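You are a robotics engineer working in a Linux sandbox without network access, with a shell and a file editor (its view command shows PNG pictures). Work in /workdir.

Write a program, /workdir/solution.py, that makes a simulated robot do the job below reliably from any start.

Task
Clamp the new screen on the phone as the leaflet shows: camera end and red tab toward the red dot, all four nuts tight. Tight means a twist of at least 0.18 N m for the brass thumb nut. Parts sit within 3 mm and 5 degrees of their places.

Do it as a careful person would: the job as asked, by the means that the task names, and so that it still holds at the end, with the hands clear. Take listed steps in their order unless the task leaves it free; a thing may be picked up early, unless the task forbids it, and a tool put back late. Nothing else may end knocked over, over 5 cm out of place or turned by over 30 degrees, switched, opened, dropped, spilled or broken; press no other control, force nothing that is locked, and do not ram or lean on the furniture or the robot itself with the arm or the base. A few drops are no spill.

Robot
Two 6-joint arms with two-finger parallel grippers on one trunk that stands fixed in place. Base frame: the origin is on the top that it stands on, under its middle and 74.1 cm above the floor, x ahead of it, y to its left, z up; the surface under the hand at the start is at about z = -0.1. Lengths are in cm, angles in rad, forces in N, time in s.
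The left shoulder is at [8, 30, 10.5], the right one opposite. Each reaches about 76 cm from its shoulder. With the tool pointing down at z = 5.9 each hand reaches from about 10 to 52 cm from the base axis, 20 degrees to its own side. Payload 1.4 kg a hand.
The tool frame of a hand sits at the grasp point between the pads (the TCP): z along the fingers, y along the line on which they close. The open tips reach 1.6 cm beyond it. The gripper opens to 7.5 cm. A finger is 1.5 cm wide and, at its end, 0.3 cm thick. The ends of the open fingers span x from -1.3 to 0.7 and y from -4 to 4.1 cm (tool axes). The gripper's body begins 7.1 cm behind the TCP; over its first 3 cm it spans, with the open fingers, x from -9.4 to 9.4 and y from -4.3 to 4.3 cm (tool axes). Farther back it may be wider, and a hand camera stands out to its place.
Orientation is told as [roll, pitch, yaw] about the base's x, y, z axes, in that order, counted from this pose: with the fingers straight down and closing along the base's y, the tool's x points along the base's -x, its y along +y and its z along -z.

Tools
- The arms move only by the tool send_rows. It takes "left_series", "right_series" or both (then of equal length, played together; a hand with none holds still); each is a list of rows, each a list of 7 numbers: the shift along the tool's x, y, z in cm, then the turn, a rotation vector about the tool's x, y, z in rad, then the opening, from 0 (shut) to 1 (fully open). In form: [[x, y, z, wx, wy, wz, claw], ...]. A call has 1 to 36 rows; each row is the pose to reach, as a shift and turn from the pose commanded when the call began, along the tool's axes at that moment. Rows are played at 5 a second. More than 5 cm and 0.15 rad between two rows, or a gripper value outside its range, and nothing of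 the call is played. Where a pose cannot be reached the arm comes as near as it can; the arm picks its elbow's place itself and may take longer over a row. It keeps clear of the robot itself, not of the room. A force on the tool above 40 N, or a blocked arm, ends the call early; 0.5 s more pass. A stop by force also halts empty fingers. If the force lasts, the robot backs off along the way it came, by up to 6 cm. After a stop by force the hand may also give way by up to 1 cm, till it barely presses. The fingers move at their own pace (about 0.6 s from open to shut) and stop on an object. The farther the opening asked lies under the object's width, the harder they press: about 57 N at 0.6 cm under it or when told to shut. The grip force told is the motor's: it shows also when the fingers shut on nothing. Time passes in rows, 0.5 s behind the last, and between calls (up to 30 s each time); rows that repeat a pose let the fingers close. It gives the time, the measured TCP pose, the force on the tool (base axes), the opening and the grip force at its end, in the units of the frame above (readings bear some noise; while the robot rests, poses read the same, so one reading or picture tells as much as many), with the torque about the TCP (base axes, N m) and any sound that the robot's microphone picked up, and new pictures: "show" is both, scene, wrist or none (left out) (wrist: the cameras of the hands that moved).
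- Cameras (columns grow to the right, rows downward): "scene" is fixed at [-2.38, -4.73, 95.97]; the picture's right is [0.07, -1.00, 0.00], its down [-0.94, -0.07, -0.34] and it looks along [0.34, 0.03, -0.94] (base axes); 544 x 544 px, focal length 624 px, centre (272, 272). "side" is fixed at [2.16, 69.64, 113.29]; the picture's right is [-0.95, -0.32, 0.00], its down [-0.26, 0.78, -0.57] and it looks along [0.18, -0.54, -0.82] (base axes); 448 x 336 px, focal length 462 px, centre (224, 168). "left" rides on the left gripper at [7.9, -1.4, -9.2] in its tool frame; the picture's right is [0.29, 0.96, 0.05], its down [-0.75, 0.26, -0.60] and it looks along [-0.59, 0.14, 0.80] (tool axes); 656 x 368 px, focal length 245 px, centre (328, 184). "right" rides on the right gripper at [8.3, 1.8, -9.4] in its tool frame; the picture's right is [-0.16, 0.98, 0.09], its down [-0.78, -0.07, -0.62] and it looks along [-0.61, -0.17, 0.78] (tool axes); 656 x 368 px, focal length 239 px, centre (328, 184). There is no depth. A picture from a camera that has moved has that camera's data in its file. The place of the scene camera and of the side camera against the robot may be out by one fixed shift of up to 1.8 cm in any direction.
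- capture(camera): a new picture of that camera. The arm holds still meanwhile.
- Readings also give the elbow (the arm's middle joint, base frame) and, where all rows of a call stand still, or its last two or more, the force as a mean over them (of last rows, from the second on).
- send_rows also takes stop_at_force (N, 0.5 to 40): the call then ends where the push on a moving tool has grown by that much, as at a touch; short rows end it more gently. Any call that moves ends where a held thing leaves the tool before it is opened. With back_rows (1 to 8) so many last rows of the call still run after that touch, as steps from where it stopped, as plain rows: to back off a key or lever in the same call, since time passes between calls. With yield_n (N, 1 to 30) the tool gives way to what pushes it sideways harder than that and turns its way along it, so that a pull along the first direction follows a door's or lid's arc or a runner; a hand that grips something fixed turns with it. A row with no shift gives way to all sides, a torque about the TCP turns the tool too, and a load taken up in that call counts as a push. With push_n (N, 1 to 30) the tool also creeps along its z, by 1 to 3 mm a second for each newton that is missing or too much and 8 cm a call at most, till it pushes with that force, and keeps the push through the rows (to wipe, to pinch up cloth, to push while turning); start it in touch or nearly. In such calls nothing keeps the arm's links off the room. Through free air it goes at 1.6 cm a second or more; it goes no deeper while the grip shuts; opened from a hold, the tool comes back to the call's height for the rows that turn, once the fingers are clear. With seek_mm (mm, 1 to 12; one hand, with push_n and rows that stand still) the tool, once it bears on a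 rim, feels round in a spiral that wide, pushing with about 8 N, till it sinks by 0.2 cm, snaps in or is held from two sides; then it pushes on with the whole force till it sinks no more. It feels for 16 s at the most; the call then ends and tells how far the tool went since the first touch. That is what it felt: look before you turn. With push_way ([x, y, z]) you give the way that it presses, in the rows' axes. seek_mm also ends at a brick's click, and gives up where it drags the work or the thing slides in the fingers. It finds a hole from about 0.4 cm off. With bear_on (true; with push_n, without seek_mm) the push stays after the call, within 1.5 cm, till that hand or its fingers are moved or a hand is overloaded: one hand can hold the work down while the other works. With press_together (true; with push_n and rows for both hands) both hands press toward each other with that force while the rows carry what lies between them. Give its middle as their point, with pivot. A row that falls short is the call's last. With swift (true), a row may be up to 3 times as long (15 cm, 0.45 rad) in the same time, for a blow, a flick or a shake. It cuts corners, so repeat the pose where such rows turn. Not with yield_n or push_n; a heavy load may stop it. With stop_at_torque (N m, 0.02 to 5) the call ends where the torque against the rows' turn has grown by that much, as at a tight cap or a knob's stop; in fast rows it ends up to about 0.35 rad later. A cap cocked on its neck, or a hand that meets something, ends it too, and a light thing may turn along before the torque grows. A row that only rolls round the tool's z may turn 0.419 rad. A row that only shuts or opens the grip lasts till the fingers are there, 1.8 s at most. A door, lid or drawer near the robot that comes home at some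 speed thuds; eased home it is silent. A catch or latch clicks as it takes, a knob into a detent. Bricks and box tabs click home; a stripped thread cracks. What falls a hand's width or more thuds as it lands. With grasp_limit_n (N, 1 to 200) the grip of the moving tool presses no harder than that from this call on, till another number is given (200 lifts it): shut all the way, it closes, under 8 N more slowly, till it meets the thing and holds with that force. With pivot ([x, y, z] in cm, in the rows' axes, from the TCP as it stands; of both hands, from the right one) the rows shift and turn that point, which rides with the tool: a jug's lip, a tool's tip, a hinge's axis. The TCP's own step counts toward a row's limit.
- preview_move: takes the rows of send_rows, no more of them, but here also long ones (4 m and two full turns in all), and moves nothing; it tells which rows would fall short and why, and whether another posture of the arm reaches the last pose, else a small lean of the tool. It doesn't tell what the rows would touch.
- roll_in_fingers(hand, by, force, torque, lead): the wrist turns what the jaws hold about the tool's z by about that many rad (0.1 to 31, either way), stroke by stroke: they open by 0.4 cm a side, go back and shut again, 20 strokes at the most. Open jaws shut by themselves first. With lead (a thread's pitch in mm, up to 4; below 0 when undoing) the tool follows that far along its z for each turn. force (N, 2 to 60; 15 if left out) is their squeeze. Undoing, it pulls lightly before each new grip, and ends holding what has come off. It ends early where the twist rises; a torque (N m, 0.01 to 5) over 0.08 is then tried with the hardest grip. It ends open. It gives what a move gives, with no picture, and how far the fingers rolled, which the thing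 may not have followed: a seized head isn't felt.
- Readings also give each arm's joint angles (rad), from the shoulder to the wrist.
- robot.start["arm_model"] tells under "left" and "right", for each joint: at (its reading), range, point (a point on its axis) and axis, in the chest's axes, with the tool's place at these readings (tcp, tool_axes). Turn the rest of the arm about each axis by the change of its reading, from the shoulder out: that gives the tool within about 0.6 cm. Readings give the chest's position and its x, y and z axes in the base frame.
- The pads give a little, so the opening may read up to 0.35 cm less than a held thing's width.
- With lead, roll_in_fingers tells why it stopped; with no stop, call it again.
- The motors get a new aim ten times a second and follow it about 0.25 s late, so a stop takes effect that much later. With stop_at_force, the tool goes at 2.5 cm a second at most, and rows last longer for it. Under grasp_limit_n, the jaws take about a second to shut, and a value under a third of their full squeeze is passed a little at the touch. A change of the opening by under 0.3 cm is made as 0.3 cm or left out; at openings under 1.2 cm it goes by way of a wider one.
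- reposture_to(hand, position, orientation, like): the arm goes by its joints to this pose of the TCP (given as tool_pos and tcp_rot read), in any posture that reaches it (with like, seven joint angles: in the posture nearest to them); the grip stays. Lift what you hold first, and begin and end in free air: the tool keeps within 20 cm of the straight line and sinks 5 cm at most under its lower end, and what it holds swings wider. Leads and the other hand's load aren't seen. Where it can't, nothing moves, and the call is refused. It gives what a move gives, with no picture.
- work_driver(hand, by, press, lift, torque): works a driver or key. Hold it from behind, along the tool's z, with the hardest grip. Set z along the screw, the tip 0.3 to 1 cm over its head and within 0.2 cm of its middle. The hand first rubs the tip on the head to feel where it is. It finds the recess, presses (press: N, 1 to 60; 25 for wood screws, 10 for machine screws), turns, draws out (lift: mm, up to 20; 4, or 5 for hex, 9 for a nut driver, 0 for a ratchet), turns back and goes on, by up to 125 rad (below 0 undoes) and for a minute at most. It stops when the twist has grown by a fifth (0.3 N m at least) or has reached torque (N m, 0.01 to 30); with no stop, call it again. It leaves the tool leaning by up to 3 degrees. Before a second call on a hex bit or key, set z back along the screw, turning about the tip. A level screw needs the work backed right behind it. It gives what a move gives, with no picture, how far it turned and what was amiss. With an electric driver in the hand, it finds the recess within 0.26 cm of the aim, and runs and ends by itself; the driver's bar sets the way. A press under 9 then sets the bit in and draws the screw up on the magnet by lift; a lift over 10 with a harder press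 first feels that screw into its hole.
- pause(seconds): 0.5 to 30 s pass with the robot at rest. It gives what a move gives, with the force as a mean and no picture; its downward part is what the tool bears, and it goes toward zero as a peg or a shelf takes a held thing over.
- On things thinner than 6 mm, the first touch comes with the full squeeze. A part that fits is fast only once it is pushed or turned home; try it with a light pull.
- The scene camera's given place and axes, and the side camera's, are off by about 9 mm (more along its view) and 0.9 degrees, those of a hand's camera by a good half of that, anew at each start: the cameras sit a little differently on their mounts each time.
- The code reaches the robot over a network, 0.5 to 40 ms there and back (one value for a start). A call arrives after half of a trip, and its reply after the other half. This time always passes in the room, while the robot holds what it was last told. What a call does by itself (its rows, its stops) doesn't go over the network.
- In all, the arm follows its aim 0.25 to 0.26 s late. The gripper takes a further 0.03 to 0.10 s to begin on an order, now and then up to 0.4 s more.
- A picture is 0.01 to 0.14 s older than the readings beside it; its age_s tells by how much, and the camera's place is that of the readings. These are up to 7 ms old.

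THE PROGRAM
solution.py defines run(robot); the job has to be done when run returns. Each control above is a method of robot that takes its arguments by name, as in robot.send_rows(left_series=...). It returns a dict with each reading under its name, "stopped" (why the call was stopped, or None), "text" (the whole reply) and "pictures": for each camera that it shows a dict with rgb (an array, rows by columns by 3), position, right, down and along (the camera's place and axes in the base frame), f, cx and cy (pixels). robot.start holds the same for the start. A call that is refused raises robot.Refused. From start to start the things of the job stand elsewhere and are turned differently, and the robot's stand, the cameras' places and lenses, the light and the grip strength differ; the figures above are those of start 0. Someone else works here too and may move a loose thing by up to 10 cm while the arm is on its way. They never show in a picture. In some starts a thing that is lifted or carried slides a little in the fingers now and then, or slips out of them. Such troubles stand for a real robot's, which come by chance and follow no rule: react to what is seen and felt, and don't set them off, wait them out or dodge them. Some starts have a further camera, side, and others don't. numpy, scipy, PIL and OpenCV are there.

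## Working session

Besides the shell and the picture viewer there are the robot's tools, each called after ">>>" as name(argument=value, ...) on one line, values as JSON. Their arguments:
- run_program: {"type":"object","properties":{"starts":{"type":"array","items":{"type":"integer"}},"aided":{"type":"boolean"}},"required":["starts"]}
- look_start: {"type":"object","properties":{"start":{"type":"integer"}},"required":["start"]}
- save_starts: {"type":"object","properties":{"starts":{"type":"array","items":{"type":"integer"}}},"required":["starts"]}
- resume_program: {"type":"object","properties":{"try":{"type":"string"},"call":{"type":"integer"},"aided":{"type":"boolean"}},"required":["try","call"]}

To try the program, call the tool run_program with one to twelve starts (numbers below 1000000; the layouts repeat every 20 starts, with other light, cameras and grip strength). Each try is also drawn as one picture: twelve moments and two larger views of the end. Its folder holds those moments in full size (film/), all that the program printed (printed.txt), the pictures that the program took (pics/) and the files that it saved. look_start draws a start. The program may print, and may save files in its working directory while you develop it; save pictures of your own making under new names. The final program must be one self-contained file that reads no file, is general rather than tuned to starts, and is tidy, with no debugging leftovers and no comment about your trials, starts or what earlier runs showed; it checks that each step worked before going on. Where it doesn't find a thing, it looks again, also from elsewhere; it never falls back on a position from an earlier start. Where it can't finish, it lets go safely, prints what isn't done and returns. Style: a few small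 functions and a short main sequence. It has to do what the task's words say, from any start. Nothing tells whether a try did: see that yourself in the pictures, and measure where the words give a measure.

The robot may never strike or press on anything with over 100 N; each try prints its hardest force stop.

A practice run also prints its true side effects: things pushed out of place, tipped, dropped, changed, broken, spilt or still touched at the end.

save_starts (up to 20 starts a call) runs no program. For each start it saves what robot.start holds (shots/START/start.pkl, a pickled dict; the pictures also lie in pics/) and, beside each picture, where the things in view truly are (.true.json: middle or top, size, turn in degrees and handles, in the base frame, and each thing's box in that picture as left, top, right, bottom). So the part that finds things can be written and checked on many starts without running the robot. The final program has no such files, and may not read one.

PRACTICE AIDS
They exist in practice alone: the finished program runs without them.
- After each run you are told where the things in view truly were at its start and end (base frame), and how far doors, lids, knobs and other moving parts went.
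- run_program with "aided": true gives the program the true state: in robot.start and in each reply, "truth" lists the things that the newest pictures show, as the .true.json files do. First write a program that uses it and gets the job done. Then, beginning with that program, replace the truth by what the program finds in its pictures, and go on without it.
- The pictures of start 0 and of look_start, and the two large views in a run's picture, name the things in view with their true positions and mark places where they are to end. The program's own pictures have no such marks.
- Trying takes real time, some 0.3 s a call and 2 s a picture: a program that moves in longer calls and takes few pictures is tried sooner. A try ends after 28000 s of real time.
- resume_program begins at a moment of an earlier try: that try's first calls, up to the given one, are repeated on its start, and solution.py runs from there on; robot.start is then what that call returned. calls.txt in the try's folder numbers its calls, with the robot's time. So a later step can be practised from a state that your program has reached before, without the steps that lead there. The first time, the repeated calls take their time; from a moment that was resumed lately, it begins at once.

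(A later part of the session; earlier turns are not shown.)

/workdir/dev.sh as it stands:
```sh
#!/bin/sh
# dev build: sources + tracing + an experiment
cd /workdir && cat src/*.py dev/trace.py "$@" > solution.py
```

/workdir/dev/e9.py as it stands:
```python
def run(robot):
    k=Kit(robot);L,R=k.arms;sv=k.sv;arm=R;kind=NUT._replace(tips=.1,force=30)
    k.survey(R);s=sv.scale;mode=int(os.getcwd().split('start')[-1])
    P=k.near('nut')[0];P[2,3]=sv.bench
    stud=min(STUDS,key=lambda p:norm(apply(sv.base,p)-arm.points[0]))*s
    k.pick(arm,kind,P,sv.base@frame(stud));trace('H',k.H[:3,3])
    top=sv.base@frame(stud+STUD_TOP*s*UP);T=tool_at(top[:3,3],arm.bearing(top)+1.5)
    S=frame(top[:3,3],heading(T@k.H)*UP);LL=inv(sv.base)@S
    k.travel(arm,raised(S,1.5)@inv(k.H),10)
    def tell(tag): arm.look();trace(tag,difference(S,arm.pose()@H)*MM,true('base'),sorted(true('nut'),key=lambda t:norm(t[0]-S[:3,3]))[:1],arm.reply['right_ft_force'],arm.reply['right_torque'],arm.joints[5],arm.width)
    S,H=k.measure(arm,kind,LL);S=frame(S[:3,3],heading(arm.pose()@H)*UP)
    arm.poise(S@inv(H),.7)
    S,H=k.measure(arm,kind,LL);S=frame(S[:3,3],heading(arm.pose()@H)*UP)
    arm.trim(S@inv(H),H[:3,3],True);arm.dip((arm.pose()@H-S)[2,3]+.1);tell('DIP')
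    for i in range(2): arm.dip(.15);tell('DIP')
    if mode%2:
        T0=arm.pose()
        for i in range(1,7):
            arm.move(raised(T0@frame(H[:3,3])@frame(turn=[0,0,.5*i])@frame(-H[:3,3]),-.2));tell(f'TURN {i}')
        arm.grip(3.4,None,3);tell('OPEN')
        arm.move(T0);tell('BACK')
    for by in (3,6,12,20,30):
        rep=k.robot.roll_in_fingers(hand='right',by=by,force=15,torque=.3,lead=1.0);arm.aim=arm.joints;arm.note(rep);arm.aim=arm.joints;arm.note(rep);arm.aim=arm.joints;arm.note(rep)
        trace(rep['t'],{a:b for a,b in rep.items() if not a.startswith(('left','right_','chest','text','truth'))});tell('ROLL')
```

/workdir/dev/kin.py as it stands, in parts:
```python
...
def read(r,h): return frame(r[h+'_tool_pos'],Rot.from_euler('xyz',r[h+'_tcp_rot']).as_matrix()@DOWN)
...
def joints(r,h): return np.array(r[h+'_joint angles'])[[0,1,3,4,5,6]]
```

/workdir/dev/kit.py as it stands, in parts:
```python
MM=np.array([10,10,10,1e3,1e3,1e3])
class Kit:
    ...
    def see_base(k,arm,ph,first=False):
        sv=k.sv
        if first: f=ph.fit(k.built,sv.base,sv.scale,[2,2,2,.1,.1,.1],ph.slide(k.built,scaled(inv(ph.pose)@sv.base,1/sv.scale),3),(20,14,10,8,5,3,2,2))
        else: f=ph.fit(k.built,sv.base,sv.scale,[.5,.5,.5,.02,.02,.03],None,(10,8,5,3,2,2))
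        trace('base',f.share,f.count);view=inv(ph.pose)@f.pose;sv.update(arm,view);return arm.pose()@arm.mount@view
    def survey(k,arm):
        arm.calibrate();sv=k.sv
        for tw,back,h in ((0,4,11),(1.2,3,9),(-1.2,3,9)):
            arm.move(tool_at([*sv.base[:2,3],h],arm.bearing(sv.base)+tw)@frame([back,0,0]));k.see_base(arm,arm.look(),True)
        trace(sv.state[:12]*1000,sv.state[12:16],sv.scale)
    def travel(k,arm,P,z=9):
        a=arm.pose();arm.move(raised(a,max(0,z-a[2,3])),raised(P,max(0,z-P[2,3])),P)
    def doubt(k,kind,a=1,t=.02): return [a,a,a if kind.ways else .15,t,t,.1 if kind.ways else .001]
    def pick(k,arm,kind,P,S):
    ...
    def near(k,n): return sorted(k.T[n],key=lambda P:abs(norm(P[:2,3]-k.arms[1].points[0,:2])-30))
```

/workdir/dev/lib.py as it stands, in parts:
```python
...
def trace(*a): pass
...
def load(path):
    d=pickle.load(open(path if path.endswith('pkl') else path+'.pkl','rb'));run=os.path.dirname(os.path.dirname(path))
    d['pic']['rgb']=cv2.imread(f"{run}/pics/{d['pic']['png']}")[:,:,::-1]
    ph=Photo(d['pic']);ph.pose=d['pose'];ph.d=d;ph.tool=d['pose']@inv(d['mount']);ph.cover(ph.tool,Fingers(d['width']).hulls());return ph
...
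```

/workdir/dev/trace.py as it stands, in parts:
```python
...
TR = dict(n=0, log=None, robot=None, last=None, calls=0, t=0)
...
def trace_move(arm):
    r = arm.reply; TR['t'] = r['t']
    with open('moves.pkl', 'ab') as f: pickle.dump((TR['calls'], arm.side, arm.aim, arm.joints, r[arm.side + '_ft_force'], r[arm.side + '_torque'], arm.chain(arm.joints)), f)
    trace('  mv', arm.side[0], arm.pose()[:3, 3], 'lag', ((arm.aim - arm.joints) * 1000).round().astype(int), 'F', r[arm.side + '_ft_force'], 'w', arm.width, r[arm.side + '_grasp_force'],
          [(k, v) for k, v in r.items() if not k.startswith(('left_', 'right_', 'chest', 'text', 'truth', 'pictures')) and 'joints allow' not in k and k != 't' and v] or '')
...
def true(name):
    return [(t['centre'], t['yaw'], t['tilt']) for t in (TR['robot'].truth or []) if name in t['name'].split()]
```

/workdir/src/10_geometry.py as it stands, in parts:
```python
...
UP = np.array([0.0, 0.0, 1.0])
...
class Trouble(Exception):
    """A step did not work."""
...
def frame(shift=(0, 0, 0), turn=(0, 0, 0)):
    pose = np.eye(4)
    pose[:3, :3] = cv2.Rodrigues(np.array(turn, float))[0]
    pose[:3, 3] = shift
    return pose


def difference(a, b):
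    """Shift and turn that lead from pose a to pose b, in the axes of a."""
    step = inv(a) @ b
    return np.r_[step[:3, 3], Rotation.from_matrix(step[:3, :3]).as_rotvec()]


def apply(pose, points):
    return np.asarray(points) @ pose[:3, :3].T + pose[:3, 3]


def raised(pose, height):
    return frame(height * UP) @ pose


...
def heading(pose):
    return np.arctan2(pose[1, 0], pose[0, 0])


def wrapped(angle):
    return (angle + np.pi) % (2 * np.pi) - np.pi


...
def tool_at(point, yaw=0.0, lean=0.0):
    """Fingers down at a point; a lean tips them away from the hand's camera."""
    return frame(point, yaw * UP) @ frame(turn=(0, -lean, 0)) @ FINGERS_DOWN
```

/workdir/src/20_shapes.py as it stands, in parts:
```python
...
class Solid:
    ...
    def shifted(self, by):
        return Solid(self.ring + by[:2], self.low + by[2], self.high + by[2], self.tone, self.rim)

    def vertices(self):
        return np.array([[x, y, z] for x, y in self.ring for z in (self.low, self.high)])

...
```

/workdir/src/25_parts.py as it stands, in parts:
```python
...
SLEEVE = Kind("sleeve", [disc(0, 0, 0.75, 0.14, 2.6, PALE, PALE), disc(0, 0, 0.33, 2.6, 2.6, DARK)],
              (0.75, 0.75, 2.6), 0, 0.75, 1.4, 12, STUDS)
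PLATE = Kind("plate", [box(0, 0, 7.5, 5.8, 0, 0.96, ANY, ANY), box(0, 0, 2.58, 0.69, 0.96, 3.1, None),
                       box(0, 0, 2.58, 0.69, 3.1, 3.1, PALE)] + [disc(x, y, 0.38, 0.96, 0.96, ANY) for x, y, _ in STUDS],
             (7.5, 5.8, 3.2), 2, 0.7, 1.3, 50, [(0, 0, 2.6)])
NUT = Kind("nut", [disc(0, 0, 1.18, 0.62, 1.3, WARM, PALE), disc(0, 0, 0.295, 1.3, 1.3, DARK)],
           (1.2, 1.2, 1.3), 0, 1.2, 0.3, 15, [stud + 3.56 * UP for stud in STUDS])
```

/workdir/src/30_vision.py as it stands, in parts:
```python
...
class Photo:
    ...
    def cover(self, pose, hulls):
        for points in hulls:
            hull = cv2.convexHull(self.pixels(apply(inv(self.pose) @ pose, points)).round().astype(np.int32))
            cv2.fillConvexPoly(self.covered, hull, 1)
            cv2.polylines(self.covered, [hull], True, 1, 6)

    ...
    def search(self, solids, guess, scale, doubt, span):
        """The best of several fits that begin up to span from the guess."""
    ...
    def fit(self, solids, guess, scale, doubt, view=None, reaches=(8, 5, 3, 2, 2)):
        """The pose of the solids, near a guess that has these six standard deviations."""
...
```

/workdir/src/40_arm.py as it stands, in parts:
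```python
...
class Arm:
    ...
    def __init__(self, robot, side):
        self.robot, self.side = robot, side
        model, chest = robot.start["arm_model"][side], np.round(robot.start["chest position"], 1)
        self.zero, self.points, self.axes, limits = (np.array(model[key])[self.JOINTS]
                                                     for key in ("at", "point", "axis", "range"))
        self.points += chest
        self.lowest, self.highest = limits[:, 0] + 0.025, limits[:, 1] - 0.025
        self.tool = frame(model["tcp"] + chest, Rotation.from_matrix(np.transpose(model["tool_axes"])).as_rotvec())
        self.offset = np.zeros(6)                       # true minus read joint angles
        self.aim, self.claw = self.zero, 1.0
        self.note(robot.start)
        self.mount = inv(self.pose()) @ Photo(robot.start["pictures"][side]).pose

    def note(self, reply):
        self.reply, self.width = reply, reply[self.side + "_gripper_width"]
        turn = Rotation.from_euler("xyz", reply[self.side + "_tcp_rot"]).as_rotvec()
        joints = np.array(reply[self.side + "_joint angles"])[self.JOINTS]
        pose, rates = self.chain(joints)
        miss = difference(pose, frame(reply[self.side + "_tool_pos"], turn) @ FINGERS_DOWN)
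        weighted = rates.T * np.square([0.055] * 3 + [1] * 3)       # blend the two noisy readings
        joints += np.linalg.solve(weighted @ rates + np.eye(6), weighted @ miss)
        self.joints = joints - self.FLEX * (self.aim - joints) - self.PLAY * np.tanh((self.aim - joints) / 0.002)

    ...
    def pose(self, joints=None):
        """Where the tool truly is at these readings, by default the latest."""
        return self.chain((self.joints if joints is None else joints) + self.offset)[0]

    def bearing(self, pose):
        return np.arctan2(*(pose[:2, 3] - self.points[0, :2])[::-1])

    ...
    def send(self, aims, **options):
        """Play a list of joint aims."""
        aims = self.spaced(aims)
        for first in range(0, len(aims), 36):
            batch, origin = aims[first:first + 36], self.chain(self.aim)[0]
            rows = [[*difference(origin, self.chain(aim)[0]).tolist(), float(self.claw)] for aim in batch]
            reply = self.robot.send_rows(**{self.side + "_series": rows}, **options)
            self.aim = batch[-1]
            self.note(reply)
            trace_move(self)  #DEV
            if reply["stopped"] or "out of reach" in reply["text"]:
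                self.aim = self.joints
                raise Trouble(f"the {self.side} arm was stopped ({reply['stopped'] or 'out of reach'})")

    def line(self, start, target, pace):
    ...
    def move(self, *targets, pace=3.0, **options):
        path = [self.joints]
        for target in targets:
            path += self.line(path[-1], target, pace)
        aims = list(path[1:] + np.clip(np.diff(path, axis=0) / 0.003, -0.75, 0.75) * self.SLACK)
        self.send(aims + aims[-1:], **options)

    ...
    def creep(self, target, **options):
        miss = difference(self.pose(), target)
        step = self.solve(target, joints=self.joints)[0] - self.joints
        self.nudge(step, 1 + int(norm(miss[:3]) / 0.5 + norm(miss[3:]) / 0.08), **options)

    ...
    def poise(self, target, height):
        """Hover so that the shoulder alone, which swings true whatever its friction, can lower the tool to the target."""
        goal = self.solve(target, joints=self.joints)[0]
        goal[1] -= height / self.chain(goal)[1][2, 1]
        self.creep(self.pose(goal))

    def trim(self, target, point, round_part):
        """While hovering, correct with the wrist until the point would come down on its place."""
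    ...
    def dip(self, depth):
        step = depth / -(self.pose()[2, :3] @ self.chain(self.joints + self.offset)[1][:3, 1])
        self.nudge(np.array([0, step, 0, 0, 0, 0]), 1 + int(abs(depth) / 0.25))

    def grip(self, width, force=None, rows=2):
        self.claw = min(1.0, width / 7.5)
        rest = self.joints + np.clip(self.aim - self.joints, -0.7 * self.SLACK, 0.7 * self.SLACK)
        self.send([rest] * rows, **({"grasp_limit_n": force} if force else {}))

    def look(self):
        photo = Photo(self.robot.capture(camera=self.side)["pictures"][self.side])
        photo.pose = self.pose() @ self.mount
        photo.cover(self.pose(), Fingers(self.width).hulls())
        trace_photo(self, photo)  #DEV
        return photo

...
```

View /workdir/v/a.png

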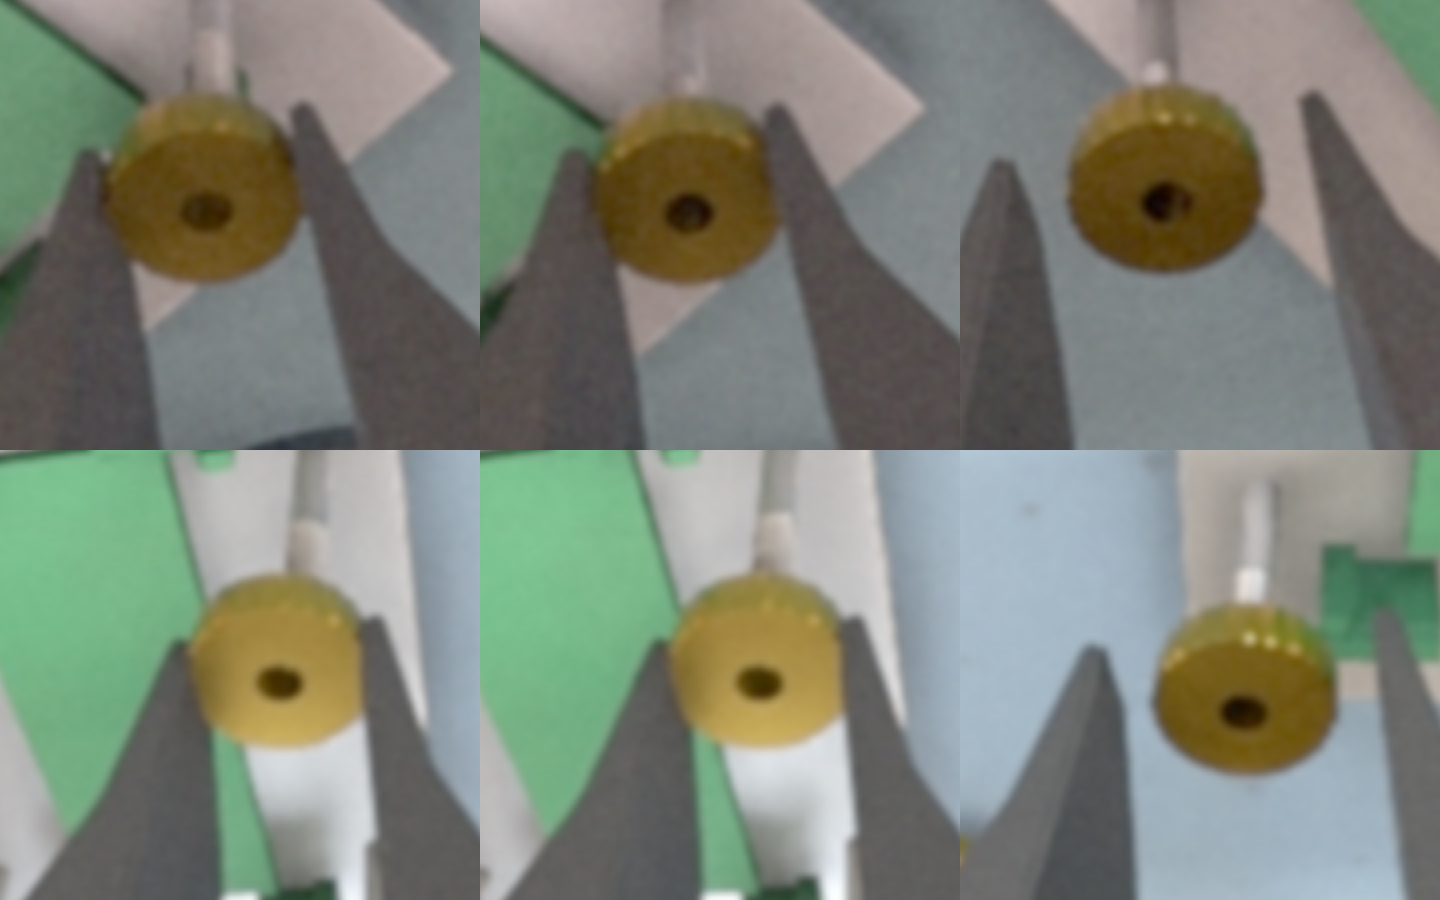

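```bash
cd /workdir
python3 - <<'E'
import re
p='/workdir/src/40_arm.py';s=open(p).read()
s=s.replace('''            self.aim = batch[-1]
            self.note(reply)
            trace_move(self)  #DEV
            if reply["stopped"] or "out of reach" in reply["text"]:
                self.aim = self.joints
                raise Trouble(f"the {self.side} arm was stopped ({reply['stopped'] or 'out of reach'})")
''','''            stopped = reply["stopped"] or "out of reach" in reply["text"] and "out of reach"
            self.note(reply, None if stopped else batch[-1])
            trace_move(self)  #DEV
            if stopped:
                raise Trouble(f"the {self.side} arm was stopped ({stopped})")
''')
s=s.replace('''        self.aim, self.claw = self.zero, 1.0
        self.note(robot.start)
''','''        self.claw = 1.0
        self.note(robot.start, self.zero)
''')
s=s.replace('''    def note(self, reply):
''','''    def note(self, reply, aim):
        """Take in the readings; without an aim, the arm is holding still where it was stopped."""
''')
s=s.replace('''        self.joints = joints - self.FLEX''','''        self.aim = joints if aim is None else aim
        self.joints = joints - self.FLEX''')
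s=s.replace('''    def grip(self, width''','''    def lower(self, target):
        """Go down to the target in short steps, and tell how far above it the tool was held up."""
        gaps = [np.inf, np.inf, (self.pose() - target)[2, 3]]
        while gaps[-1] > 0.1 and gaps[-3] - gaps[-1] > 0.12:
            self.creep(raised(target, max(gaps[-1] - 0.4, -0.1)))
            gaps.append((self.pose() - target)[2, 3])
        return gaps[-1]

    def grip(self, width''')
open(p,'w').write(s)
E
cat > dev/e10.py <<'E'
TIP=np.array([.5,0,1.6])
def tipz(arm): return apply(arm.pose(),TIP)[2]
class Kit2(Kit):
    def touch_base(k,arm):
        sv=k.sv;arm.claw=2.5/7.5
        y=min((heading(sv.base)+j*np.pi/2 for j in range(4)),key=lambda y:abs(wrapped(y-arm.bearing(sv.base))))
        T=tool_at(sv.base[:3,3]+(1.6+.6*sv.scale)*UP,y)
        k.travel(arm,raised(T,5));arm.move(raised(T,1));arm.lower(raised(T,-1))
        B=k.see_base(arm,arm.look());trace('TOUCH',(apply(inv(B)@arm.pose(),TIP)[2]-.6*sv.scale)*10,'scale',sv.scale,k.sc)
        arm.move(raised(T,5))
    def pick_round(k,arm,kind,P):
        s=k.sv.scale;P=frame([*P[:2,3],k.sv.bench]);G=tool_at([0,0,1.6],arm.bearing(P))
        arm.claw=min(1,(2*kind.half_grip*s+1.6)/7.5);top=kind.size[2]*s
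        k.travel(arm,raised(P@G,top+3))
        arm.look();c=min(true(kind.name),key=lambda t:norm(t[0]-P[:3,3]))[0]
        if norm(c[:2]-P[:2,3])>1: P=frame([*(c[:2]-P[:2,3]),0])@P;k.travel(arm,raised(P@G,top+3))
        for h,span in ((top+.8,2.5),(1,.6)):
            f=arm.look().search(kind.solids,P,s,k.doubt(kind),span);trace(kind.name,f.share,f.count,difference(P,f.pose));P=frame(f.pose[:3,3])
            if f.share<.3: raise Trouble('lost '+kind.name)
            arm.creep(raised(P@G,h))
        g=arm.lower(raised(P@G,-1.2));trace('BENCH',g-1.2)
        ph=arm.look();ray=P[:3,3]+top*UP-ph.pose[:3,3];P=frame(ray*(tipz(arm)-P[2,3])/ray[2])@P
        f=ph.fit(kind.solids,P,s,[.3,.3,.001,.001,.001,.001],None,(5,3,2,2));trace('at bench',f.share,difference(P,f.pose)*MM);P=frame(f.pose[:3,3])
        arm.creep(raised(P@G,kind.tips*s+.15));arm.creep(raised(P@G,kind.tips*s));trace('down',difference(arm.pose(),raised(P@G,kind.tips*s))*MM)
        arm.grip(0,kind.force,6);H=inv(arm.pose())@P;H[1,3]=0;trace('width',arm.width,2*kind.half_grip*k.sc)
        arm.look();arm.move(raised(arm.pose(),3),pace=1);k.H=H
        k.H=k.held(arm,kind,arm.look())
    def held(k,arm,kind,ph):
        f=ph.fit(kind.solids,arm.pose()@k.H,k.sv.scale,[.3,.3,.3,.03,.03,.1] if kind.ways else [.1,.1,.002,.005,.005,.001],None,(5,3,2,2));H=inv(arm.pose())@f.pose
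        trace('held',f.share,f.count,(H-k.H)[:3,3]*10,H[:3,3]);return H
    def measure(k,arm,kind,L):
        s=k.sv.scale;ph=arm.look();H=k.held(arm,kind,ph);ph.cover(arm.pose()@H,[x.vertices()*s for x in kind.solids[:2]])
        S=(k.sv.base if kind is PLATE else k.see_base(arm,ph))@L
        if not kind.ways: S=S@frame(turn=heading(inv(S)@arm.pose()@H)*UP)
        trace('off',difference(S,arm.pose()@H)*MM);return S,H
    def put(k,arm,kind,S,entry,end):
        s=k.sv.scale
        if not kind.ways: S=frame(S[:3,3],heading(tool_at([0,0,0],arm.bearing(S)+1.4)@k.H)*UP)
        L=inv(k.sv.base)@S
        k.travel(arm,raised(S,entry*s+1.5)@inv(k.H),9.5)
        for t in range(5):
            S,H=k.measure(arm,kind,L);E=S@frame(entry*s*UP)@inv(H);arm.poise(E,.7)
            S,H=k.measure(arm,kind,L);E=S@frame(entry*s*UP)@inv(H)@frame([(0,.15,-.15,0,0)[t],(0,0,0,.15,-.15)[t],0]);arm.trim(E,H[:3,3],not kind.ways)
            arm.dip((arm.pose()-E)[2,3]+.35);trace('DIP',difference(E@H,arm.pose()@H)*MM,difference(E,arm.pose())[:3]*10)
            arm.look();k.tell(kind,S)
            if kind.name=='nut': return S,H
            T=raised(E,end-entry*s);T[:2,3]=arm.pose()[:2,3];g=arm.lower(T);trace('LOWER',g,difference(E@H,arm.pose()@H)*MM)
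            if g<.5: break
            arm.look();k.tell(kind,S);arm.creep(raised(E,1.2))
        else: raise Trouble('blocked')
        arm.grip(2*kind.half_grip*s+1,None,3);arm.move(raised(arm.pose(),4),pace=1);arm.look();k.tell(kind,S)
        k.built+=[x.shifted(L[:3,3]/s) for x in kind.solids[:None if kind is PLATE else 1]]
def run(robot):
    k=Kit2(robot);L,R=k.arms;sv=k.sv;arm=R
    k.survey(R);k.touch_base(R);s=sv.scale
    try:
        kind=SLEEVE._replace(tips=1.2,force=25)
        for seat,P in zip(kind.seats,k.near('sleeve')):
            trace('===== sleeve');k.pick_round(arm,kind,P);k.put(arm,kind,sv.base@frame(np.array(seat)*s),4.29,1.5)
        trace('===== plate');S=k.pick(arm,PLATE,k.T['plate'][0],sv.base@frame(2.6*s*UP));k.put(arm,PLATE,S,1.69,0)
        kind=NUT._replace(tips=.1,force=25);seat=min(kind.seats,key=lambda p:norm(apply(sv.base,p)-arm.points[0]))*s
        trace('===== nut');k.pick_round(arm,kind,k.near('nut')[0]);S,H=k.put(arm,kind,sv.base@frame(seat),.73,0)
        def tell(tag): arm.look();trace(tag,difference(C,arm.pose())[:3]*10,true('base'),sorted(true('nut'),key=lambda t:norm(t[0]-S[:3,3]))[:1],arm.reply['right_ft_force'],arm.reply['right_torque'],arm.joints[5],arm.width)
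        arm.dip(.15);C=frame((arm.pose()@H)[:3,3]);b=arm.bearing(C);z=C[2,3]+H[2,3]-.1;y=1.4;high=0
        for i in range(14):
            for y in np.arange(y-.4,-2,-.4) if i>5 else (0,-1.9):
                arm.move(tool_at([*C[:2,3],z],b+y));tell(f'TURN {i}')
                high+=abs(arm.reply['right_torque'][2])>.3
                if high>1: break
            arm.grip(3.6,None,3);z=max(z-.06,S[2,3]+1.8)
            if high>1: break
            y=1.9;arm.move(tool_at([*C[:2,3],z],b+y));arm.grip(0,15,5);tell('SHUT')
        arm.move(raised(arm.pose(),4));tell('END')
    except Trouble as e: print(e)
E
./dev.sh dev/kit.py dev/e10.py; python3 - <<'E'
import json,numpy as np
for i in range(20):
    T=json.load(open(f'/workdir/shots/{i}/pics/000_scene.true.json'))
    T=T if isinstance(T,list) else T.get('things',T)
    r=lambda c,y:int(np.hypot(c[0]-6,c[1]-y))
    b=[t for t in T if t['name'].endswith('base')][0];s=b['size'][0]/19;a=np.radians(b['yaw'])
    st=[np.array(b['centre'][:2])+s*np.array([[np.cos(a),-np.sin(a)],[np.sin(a),np.cos(a)]])@[x*5.03,y*4.62] for x in(1,-1) for y in(1,-1)]
    print(i,'studs R',[r(c,-30) for c in st],'L',[r(c,30) for c in st],'pole',int(min(np.hypot(*c) for c in st)),*[(n,[r(t['centre'],-30) for t in T if t['name'].endswith(n)]) for n in('plate','sleeve','nut')])
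E
```

```text
0 studs R [34, 36, 43, 45] L [36, 28, 34, 26] pole 19 ('plate', [50]) ('sleeve', [17, 30, 27, 46]) ('nut', [35, 41, 57, 43])
1 studs R [49, 42, 56, 50] L [38, 32, 31, 23] pole 28 ('plate', [60]) ('sleeve', [29, 30, 30, 34]) ('nut', [10, 39, 23, 42])
2 studs R [52, 44, 48, 39] L [24, 31, 16, 25] pole 19 ('plate', [52]) ('sleeve', [38, 25, 34, 31]) ('nut', [13, 38, 45, 48])
3 studs R [47, 39, 42, 33] L [31, 39, 24, 33] pole 20 ('plate', [51]) ('sleeve', [44, 58, 23, 33]) ('nut', [13, 48, 34, 31])
4 studs R [40, 48, 38, 47] L [21, 16, 28, 24] pole 16 ('plate', [50]) ('sleeve', [39, 23, 30, 25]) ('nut', [27, 40, 32, 33])
5 studs R [45, 39, 39, 31] L [30, 38, 26, 35] pole 19 ('plate', [51]) ('sleeve', [19, 58, 36, 43]) ('nut', [35, 22, 26, 35])
6 studs R [36, 32, 45, 43] L [42, 35, 37, 28] pole 21 ('plate', [49]) ('sleeve', [17, 49, 21, 27]) ('nut', [20, 38, 30, 22])
7 studs R [24, 33, 30, 37] L [46, 39, 53, 47] pole 26 ('plate', [51]) ('sleeve', [19, 41, 47, 63]) ('nut', [38, 13, 31, 34])
8 studs R [36, 42, 29, 36] L [35, 40, 44, 48] pole 25 ('plate', [50]) ('sleeve', [24, 31, 20, 26]) ('nut', [42, 9, 28, 26])
9 studs R [47, 41, 55, 50] L [32, 27, 25, 18] pole 23 ('plate', [59]) ('sleeve', [22, 50, 30, 31]) ('nut', [46, 16, 41, 29])
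10 studs R [29, 25, 38, 35] L [46, 40, 39, 32] pole 20 ('plate', [37]) ('sleeve', [9, 31, 22, 30]) ('nut', [14, 20, 14, 45])
11 studs R [32, 25, 28, 19] L [43, 50, 36, 45] pole 19 ('plate', [45]) ('sleeve', [34, 14, 30, 36]) ('nut', [31, 24, 26, 18])
12 studs R [27, 18, 32, 25] L [49, 48, 39, 37] pole 17 ('plate', [50]) ('sleeve', [13, 34, 49, 53]) ('nut', [9, 39, 11, 27])
13 studs R [23, 31, 29, 35] L [39, 31, 42, 34] pole 14 ('plate', [50]) ('sleeve', [28, 36, 15, 38]) ('nut', [12, 20, 32, 11])
14 studs R [40, 33, 34, 26] L [32, 40, 29, 38] pole 16 ('plate', [53]) ('sleeve', [45, 49, 25, 34]) ('nut', [19, 46, 26, 34])
15 studs R [34, 38, 25, 30] L [27, 31, 37, 39] pole 15 ('plate', [41]) ('sleeve', [16, 53, 19, 10]) ('nut', [37, 25, 37, 24])
16 studs R [41, 36, 49, 45] L [37, 32, 30, 24] pole 22 ('plate', [53]) ('sleeve', [33, 64, 29, 34]) ('nut', [34, 45, 25, 16])
17 studs R [36, 30, 31, 23] L [30, 39, 29, 38] pole 11 ('plate', [44]) ('sleeve', [11, 32, 20, 16]) ('nut', [20, 27, 41, 36])
18 studs R [46, 40, 54, 49] L [39, 32, 33, 25] pole 27 ('plate', [59]) ('sleeve', [44, 53, 35, 34]) ('nut', [31, 43, 24, 33])
19 studs R [40, 36, 49, 46] L [33, 27, 26, 19] pole 18 ('plate', [49]) ('sleeve', [26, 21, 36, 22]) ('nut', [34, 25, 30, 36])
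```

```bash
cd /workdir && python3 - <<'E'
p='/workdir/dev/e10.py';s=open(p).read()
s=s.replace("G=tool_at([0,0,1.6],arm.bearing(P))","r=norm(P[:2,3]-arm.points[0,:2]);G=tool_at([0,0,1.6],arm.bearing(P)+1.2*(not 19<r<43))")
s=s.replace("trace('===== plate');S=k.pick(arm,PLATE,k.T['plate'][0],sv.base@frame(2.6*s*UP));k.put(arm,PLATE,S,1.69,0)",
"""trace('===== plate');P=k.T['plate'][0]
        if P[1,3]>0: k.travel(R,R.home);arm=L;k.survey(L);k.touch_base(L)
        S=k.pick(arm,PLATE,P,sv.base@frame(2.6*s*UP));k.put(arm,PLATE,S,1.69,0)
        if arm is L: k.travel(L,L.home);arm=R""")
open(p,'w').write(s)
E
./dev.sh dev/kit.py dev/e10.py
```

```text
(no output)
```

>>> run_program(starts=[8,11,0], aided=true)

```text
start 8: the program ran to its end; ended at 183 s after 186 calls; force stops 0; side effects: sp sleeve is still touched; picture: runs/016_start8/film.png
truly, at the start (base frame, cm): press base middle [30.7, -4.3, 2.6], turned 94.0 degrees; screenless phone middle [27.1, 13.4, 1.6], turned -179.0 degrees; red-tabbed screen middle [28.3, 23.0, 1.4], turned -164.0 degrees; orange press pad middle [42.7, 19.4, 0.3], turned -85.0 degrees; press plate middle [43.7, 3.0, 1.3], turned -85.0 degrees; white stop sleeve middle [30.7, -28.7, 1.0], turned -103.0 degrees; white stop sleeve middle [10.6, 1.1, 1.0], turned -141.0 degrees; white stop sleeve middle [18.6, -13.8, 1.0], turned 56.0 degrees; white stop sleeve middle [29.9, -18.9, 1.0], turned -158.0 degrees; brass thumb nut middle [48.2, -25.2, 0.4], turned -89.0 degrees; brass thumb nut middle [13.0, -37.0, 0.4], turned 31.0 degrees; brass thumb nut middle [33.0, -39.1, 0.4], turned 7.0 degrees; brass thumb nut middle [31.8, -23.1, 0.4], turned -96.0 degrees; green button middle [37.2, 33.7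, 0.3], turned -33.0 degrees; torch block middle [37.7, 39.2, 0.6], turned -152.0 degrees; charge gauge middle [26.2, 37.7, 1.2], turned -84.0 degrees
truly, at the end (base frame, cm): press base middle [30.7, -4.3, 2.6], turned 94.0 degrees; screenless phone middle [27.1, 13.4, 1.6], turned -179.0 degrees; red-tabbed screen middle [28.3, 23.0, 1.4], turned -164.0 degrees; orange press pad middle [42.7, 19.4, 0.3], turned -85.0 degrees; press plate middle [43.7, 3.0, 1.3], turned -85.0 degrees; white stop sleeve middle [35.4, -8.9, 6.9], turned 8.0 degrees; white stop sleeve middle [26.0, 0.1, 2.4], turned -85.0 degrees; white stop sleeve middle [18.6, -13.8, 1.0], turned 56.0 degrees; white stop sleeve middle [26.7, -9.4, 2.4], turned -58.0 degrees; brass thumb nut middle [48.2, -25.2, 0.4], turned -89.0 degrees; brass thumb nut middle [13.0, -37.0, 0.4], turned 31.0 degrees; brass thumb nut middle [33.0, -39.1, 0.4], turned 7.0 degrees; brass thumb nut middle [31.8, -23.1, 0.4], turned -96.0 degrees; green button middle [37.2, 33.7, 0.3], turned -33.0 degrees; torch block middle [37.7, 39.2, 0.6], turned -152.0 degrees; charge gauge middle [26.2, 37.7, 1.2], turned -84.0 degrees
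blocked

start 11: the program ran to its end; ended at 48 s after 36 calls; force stops 0; side effects: none; picture: runs/016_start11/film.png
truly, at the start (base frame, cm): press base middle [23.0, -10.5, 2.2], turned -12.0 degrees; screenless phone middle [30.4, 11.1, 1.0], turned 167.0 degrees; red-tabbed screen middle [32.5, 18.7, 0.8], turned 173.0 degrees; orange press pad middle [48.0, 14.4, -0.3], turned -95.0 degrees; press plate middle [44.3, -5.9, 0.8], turned 84.0 degrees; white stop sleeve middle [39.4, -19.7, 0.5], turned 82.0 degrees; white stop sleeve middle [3.7, -15.4, 0.5], turned 46.0 degrees; white stop sleeve middle [36.2, -26.9, 0.5], turned -46.0 degrees; white stop sleeve middle [16.7, 4.9, 0.5], turned 141.0 degrees; brass thumb nut middle [36.4, -22.8, -0.2], turned -82.0 degrees; brass thumb nut middle [30.1, -26.3, -0.2], turned -172.0 degrees; brass thumb nut middle [31.2, -37.2, -0.2], turned 167.0 degrees; brass thumb nut middle [24.6, -27.7, -0.2], turned -152.0 degrees; charge gauge middle [34.8, 34.8, 0.6], turned -96.0 degrees; green button middle [48.2, 32.1, -0.4], turned -98.0 degrees; red fuse middle [35.4, 40.7, 0.6], turned -96.0 degrees
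truly, at the end (base frame, cm): press base middle [23.0, -10.5, 2.2], turned -12.0 degrees; screenless phone middle [30.4, 11.1, 1.0], turned 167.0 degrees; red-tabbed screen middle [32.5, 18.7, 0.8], turned 173.0 degrees; orange press pad middle [48.0, 14.4, -0.3], turned -95.0 degrees; press plate middle [44.3, -5.9, 0.8], turned 84.0 degrees; white stop sleeve middle [39.4, -19.7, 0.5], turned 82.0 degrees; white stop sleeve middle [3.7, -15.4, 0.5], turned 46.0 degrees; white stop sleeve middle [36.7, -9.7, 0.5], turned 111.0 degrees; white stop sleeve middle [16.7, 4.9, 0.5], turned 141.0 degrees; brass thumb nut middle [36.4, -22.8, -0.2], turned -82.0 degrees; brass thumb nut middle [30.1, -26.3, -0.2], turned -172.0 degrees; brass thumb nut middle [31.2, -37.2, -0.2], turned 167.0 degrees; brass thumb nut middle [24.6, -27.7, -0.2], turned -152.0 degrees; charge gauge middle [34.8, 34.8, 0.6], turned -96.0 degrees; green button middle [48.2, 32.1, -0.4], turned -98.0 degrees; red fuse middle [35.4, 40.7, 0.6], turned -96.0 degrees
the right arm was stopped (stopped in row 20 (right hand): the held thing left the tool; the commanded pose is now the measured one)

start 0: the program ran to its end; ended at 227 s after 232 calls; force stops 0; side effects: sp sleeve is still touched; picture: runs/016_start0/film.png
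truly, at the start (base frame, cm): press base middle [24.8, 5.1, 2.5], turned -131.0 degrees; screenless phone middle [24.7, 23.9, 1.7], turned -179.0 degrees; red-tabbed screen middle [22.8, 32.3, 1.5], turned -166.0 degrees; orange press pad middle [42.3, 21.8, 0.3], turned -59.0 degrees; press plate middle [43.1, 4.3, 1.3], turned -94.0 degrees; white stop sleeve middle [19.5, -18.3, 1.1], turned 99.0 degrees; white stop sleeve middle [36.3, -24.1, 1.1], turned 125.0 degrees; white stop sleeve middle [27.9, -14.1, 1.1], turned -25.0 degrees; white stop sleeve middle [49.7, -13.3, 1.1], turned 177.0 degrees; brass thumb nut middle [36.5, -11.2, 0.5], turned 141.0 degrees; brass thumb nut middle [44.7, -13.9, 0.5], turned 37.0 degrees; brass thumb nut middle [61.8, -15.3, 0.5], turned 41.0 degrees; brass thumb nut middle [44.7, -9.6, 0.5], turned 28.0 degrees; screen press leaflet middle [60.7, 11.3, 12.9], turned -77.0 degrees; lamp lens middle [35.3, 64.7, 0.4], turned -79.0 degrees
truly, at the end (base frame, cm): press base middle [24.8, 5.1, 2.5], turned -131.0 degrees; screenless phone middle [24.7, 23.9, 1.7], turned -179.0 degrees; red-tabbed screen middle [22.8, 32.3, 1.5], turned -166.0 degrees; orange press pad middle [42.3, 21.8, 0.3], turned -59.0 degrees; press plate middle [43.1, 4.3, 1.3], turned -94.0 degrees; white stop sleeve middle [24.6, 11.3, 2.4], turned 126.0 degrees; white stop sleeve middle [25.0, -1.3, 2.4], turned -110.0 degrees; white stop sleeve middle [31.0, 5.8, 2.4], turned 73.0 degrees; white stop sleeve middle [18.5, 4.4, 7.2], turned -123.0 degrees; brass thumb nut middle [36.5, -11.2, 0.5], turned 141.0 degrees; brass thumb nut middle [44.7, -13.9, 0.5], turned 37.0 degrees; brass thumb nut middle [61.8, -15.3, 0.5], turned 41.0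 degrees; brass thumb nut middle [44.7, -9.6, 0.5], turned 28.0 degrees; screen press leaflet middle [60.7, 11.3, 12.9], turned -77.0 degrees; charge gauge middle [20.6, 48.8, 1.2], turned -78.0 degrees; torch block middle [24.4, 52.5, 0.6], turned -156.0 degrees
blocked
```

```bash
cd /workdir && for d in $(ls -d runs/016_*); do echo $d; grep -E 'TOUCH|=====|BENCH|DIP|LOWER|\] true|width' $d/trace.txt | cut -c1-200; done
```

```text
runs/016_start0
[0 0s] true [24.8   5.1   1.24 -2.29  0.93] 0.926
[16 22s] TOUCH 0.368 scale 0.926 0.926
[17 23s] ===== sleeve
[29 36s] BENCH -0.153
[33 40s] width 1.22 1.389
[44 53s] DIP [ -0.92   0.42  -0.7   -3.68   2.32 -61.19] [0.73 0.76 0.7 ]
[45 53s] true [([24.8, 5.1, 2.5], -131.0, 0)] [([25.0, -1.3, 6.3], -114.0, 1)]
[51 59s] LOWER -0.202 [ -0.21   0.28 -26.72  -2.77  -3.44   1.15]
[54 61s] true [([24.8, 5.1, 2.5], -131.0, 0)] [([25.0, -1.3, 2.4], -110.0, 0)]
[54 61s] ===== sleeve
[65 74s] BENCH -0.015
[69 78s] width 1.26 1.389
[79 89s] DIP [ 0.62 -0.36 -0.72 -0.19 -7.96 -9.11] [-0.1  -0.51  0.73]
[80 89s] true [([24.8, 5.1, 2.5], -131.0, 0)] [([31.0, 5.8, 6.1], 72.0, 0)]
[84 93s] LOWER -0.187 [ -0.47   0.04 -26.58   1.81   9.65   2.4 ]
[87 95s] true [([24.8, 5.1, 2.5], -131.0, 0)] [([31.0, 5.8, 2.4], 73.0, 0)]
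[87 95s] ===== sleeve
[99 108s] BENCH -0.002
[103 112s] width 1.22 1.389
[117 126s] DIP [-0.38 -0.08 -1.79  5.68  2.29 -7.13] [0.09 0.38 1.81]
[118 126s] true [([24.8, 5.1, 2.5], -131.0, 0)] [([24.5, 11.4, 6.0], 125.0, 0)]
[122 131s] LOWER 1.068 [ -0.98  -0.66 -14.02   3.16  -3.28   0.08]
[123 131s] true [([24.8, 5.1, 2.5], -131.0, 0)] [([24.6, 11.3, 4.8], 126.0, 0)]
[131 139s] DIP [ -0.01   0.    -1.95  -7.78  -9.5  -23.46] [-0.3   0.21  1.93]
[132 139s] true [([24.8, 5.1, 2.5], -131.0, 0)] [([24.6, 11.3, 6.0], 124.0, 1)]
[135 142s] LOWER -0.004 [ -0.42   0.17 -24.75  -2.12   5.95   3.07]
[138 145s] true [([24.8, 5.1, 2.5], -131.0, 0)] [([24.6, 11.3, 2.4], 126.0, 0)]
[138 145s] ===== sleeve
[148 156s] BENCH -0.216
[152 160s] width 1.29 1.389
[163 171s] DIP [ -0.53   0.14  -0.56   5.43  -4.15 -60.4 ] [-0.01  0.76  0.58]
[164 171s] true [([24.8, 5.1, 2.5], -131.0, 0)] [([18.5, 4.3, 6.2], -126.0, 1)]
[169 176s] LOWER 0.988 [ -1.29  -0.62 -14.83  -3.03  -0.03   3.93]
[170 176s] true [([24.8, 5.1, 2.5], -131.0, 0)] [([18.5, 4.3, 4.8], -122.0, 1)]
[180 185s] DIP [ -0.85   0.72  -6.55  -9.69   7.78 -32.01] [-1.    0.65  6.53]
[181 185s] true [([24.8, 5.1, 2.5], -131.0, 0)] [([18.6, 4.3, 5.6], -124.0, 2)]
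[185 189s] LOWER 0.993 [ -1.34   1.08 -14.77   1.12  -3.95   3.15]
[186 189s] true [([24.8, 5.1, 2.5], -131.0, 0)] [([18.5, 4.3, 4.8], -122.0, 1)]
[194 196s] DIP [ 0.19  0.36  1.61 19.89 -0.46 -9.68] [ 0.16 -0.14 -1.56]
[195 196s] true [([24.8, 5.1, 2.5], -131.0, 0)] [([18.4, 4.4, 6.4], -123.0, 1)]
[200 201s] LOWER 1.026 [ -0.94  -0.95 -14.45  -3.56  -3.86   1.62]
[201 201s] true [([24.8, 5.1, 2.5], -131.0, 0)] [([18.5, 4.3, 4.8], -123.0, 1)]
[212 212s] DIP [ -0.19   0.24   1.29  -5.79  -9.13 -66.76] [-0.39  0.59 -1.29]
[213 212s] true [([24.8, 5.1, 2.5], -131.0, 0)] [([18.4, 4.2, 6.4], -127.0, 1)]
[220 218s] LOWER 0.974 [  0.21   0.65 -14.95   1.64  -3.96  -2.46]
[221 218s] true [([24.8, 5.1, 2.5], -131.0, 0)] [([18.5, 4.3, 4.8], -123.0, 0)]
[227 224s] DIP [-0.37  0.58  1.44 -1.68  1.64  9.49] [-0.62  0.32 -1.45]
[228 224s] true [([24.8, 5.1, 2.5], -131.0, 0)] [([18.6, 4.5, 6.4], -123.0, 1)]
[230 226s] LOWER 2.631 [-0.87  0.42  1.6  -3.64  2.35  2.57]
[231 226s] true [([24.8, 5.1, 2.5], -131.0, 0)] [([18.6, 4.5, 6.4], -123.0, 1)]
runs/016_start11
[0 0s] true [ 23.   -10.5    0.63  -0.21   1.06] 1.058
[14 21s] TOUCH 0.138 scale 1.049 1.058
[15 22s] ===== sleeve
[28 37s] BENCH -0.19
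[32 41s] width 1.49 1.587
runs/016_start8
[0 0s] true [30.7  -4.3   1.19  1.64  0.96] 0.958
[16 20s] TOUCH -0.16 scale 0.952 0.958
[17 22s] ===== sleeve
[27 33s] BENCH 0.148
[31 37s] width 1.33 1.437
[41 47s] DIP [  0.37  -0.48   0.26 -10.36   4.47  20.73] [ 0.13 -0.55 -0.27]
[42 47s] true [([30.7, -4.3, 2.6], 94.0, 0)] [([26.1, 0.2, 6.4], -84.0, 1)]
[48 53s] LOWER 0.08 [ -0.7    0.47 -25.03   3.25   3.62  -0.38]
[51 55s] true [([30.7, -4.3, 2.6], 94.0, 0)] [([26.0, 0.1, 2.4], -85.0, 0)]
[51 55s] ===== sleeve
[62 69s] BENCH -0.059
[66 73s] width 1.33 1.437
[75 83s] DIP [-0.12  0.48 -3.23 11.    5.32 26.21] [-0.12  0.06  3.23]
[76 83s] true [([30.7, -4.3, 2.6], 94.0, 0)] [([26.7, -9.4, 6.2], -56.0, 1)]
[82 88s] LOWER -0.127 [ -0.45   0.99 -27.15   5.06   3.58  -1.96]
[85 91s] true [([30.7, -4.3, 2.6], 94.0, 0)] [([26.7, -9.4, 2.4], -58.0, 0)]
[85 91s] ===== sleeve
[95 104s] BENCH -0.042
[99 108s] width 1.29 1.437
[107 118s] DIP [-0.26 -0.35 -3.9   8.15  1.7   1.88] [ 0.27 -0.58  3.9 ]
[108 118s] true [([30.7, -4.3, 2.6], 94.0, 0)] [([35.5, -8.8, 5.9], 8.0, 1)]
[112 122s] LOWER 1.127 [ -0.93   1.66 -14.62   4.78   3.28  -1.81]
[113 122s] true [([30.7, -4.3, 2.6], 94.0, 0)] [([35.4, -8.9, 4.9], 8.0, 0)]
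[122 130s] DIP [ 0.35  0.09  0.86 -6.63  1.05  0.82] [-0.4   0.26 -0.86]
[123 130s] true [([30.7, -4.3, 2.6], 94.0, 0)] [([35.5, -8.9, 6.5], 8.0, 0)]
[128 135s] LOWER 1.08 [  0.28   1.5  -15.09  -5.73  -1.73   1.71]
[129 135s] true [([30.7, -4.3, 2.6], 94.0, 0)] [([35.4, -8.9, 4.9], 8.0, 0)]
[139 144s] DIP [ -1.03  -0.01  -1.37   3.61 -10.09   6.46] [ 1.32 -0.04  1.37]
[140 144s] true [([30.7, -4.3, 2.6], 94.0, 0)] [([35.4, -8.7, 6.2], 9.0, 1)]
[146 150s] LOWER 1.071 [ -2.19   0.18 -15.18  -2.61   4.68  -0.74]
[147 150s] true [([30.7, -4.3, 2.6], 94.0, 0)] [([35.5, -8.9, 4.9], 8.0, 0)]
[157 159s] DIP [ -0.08  -0.3   -2.93  -0.26   4.9  -35.94] [-0.03 -0.29  2.93]
[158 159s] true [([30.7, -4.3, 2.6], 94.0, 0)] [([35.4, -8.9, 6.1], 6.0, 0)]
[163 164s] LOWER 1.088 [  0.44  -0.12 -15.    -8.34  -4.04   1.24]
[164 164s] true [([30.7, -4.3, 2.6], 94.0, 0)] [([35.3, -8.8, 4.9], 8.0, 1)]
[177 176s] DIP [-0.3   1.12 -2.3   2.82  4.94 19.8 ] [0.11 1.04 2.3 ]
[178 176s] true [([30.7, -4.3, 2.6], 94.0, 0)] [([35.5, -8.8, 6.1], 9.0, 1)]
[184 182s] LOWER 1.103 [ -0.03   1.62 -14.86  -0.38   3.51  -6.65]
[185 182s] true [([30.7, -4.3, 2.6], 94.0, 0)] [([35.5, -8.8, 4.9], 7.0, 0)]
```

```bash
cd /workdir
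python3 - <<'E'
p='/workdir/dev/e10.py';s=open(p).read()
s=s.replace("            if g<.5: break\n","""            if .5<g<1.6 and kind.name=='sleeve':
                TR['led']=TR.get('led',0)+1
                if TR['led']%2: trace('LOWER release on ledge');break
                for d in ((0,.25),(0,-.25),(.25,0),(-.25,0)):
                    g=arm.lower(T@frame([*d,0]));trace('LOWER wiggle',g,difference(E@H,arm.pose()@H)*MM)
                    if g<.5: break
                break
            if g<.5: break
""")
s=s.replace("k.touch_base(R);","").replace(";k.touch_base(L)","")
s=s.replace("trace('===== sleeve');k.pick_round(arm,kind,P);k.put(arm,kind,sv.base@frame(np.array(seat)*s),4.29,1.5)",
"""for t in range(2):
                try: trace('===== sleeve');k.pick_round(arm,kind,P);k.put(arm,kind,sv.base@frame(np.array(seat)*s),4.29,1.5);break
                except Trouble as e:
                    print(e);k.travel(arm,arm.home);k.robot.capture(camera='scene');P=frame(max((t[0] for t in true('sleeve') if t[0][2]<sv.bench+2),key=lambda c:min(norm(c[:2]-Q[:2,3]) for Q in k.T['sleeve'])))""")
open(p,'w').write(s)
E
./dev.sh dev/kit.py dev/e10.py
```

```text
(no output)
```

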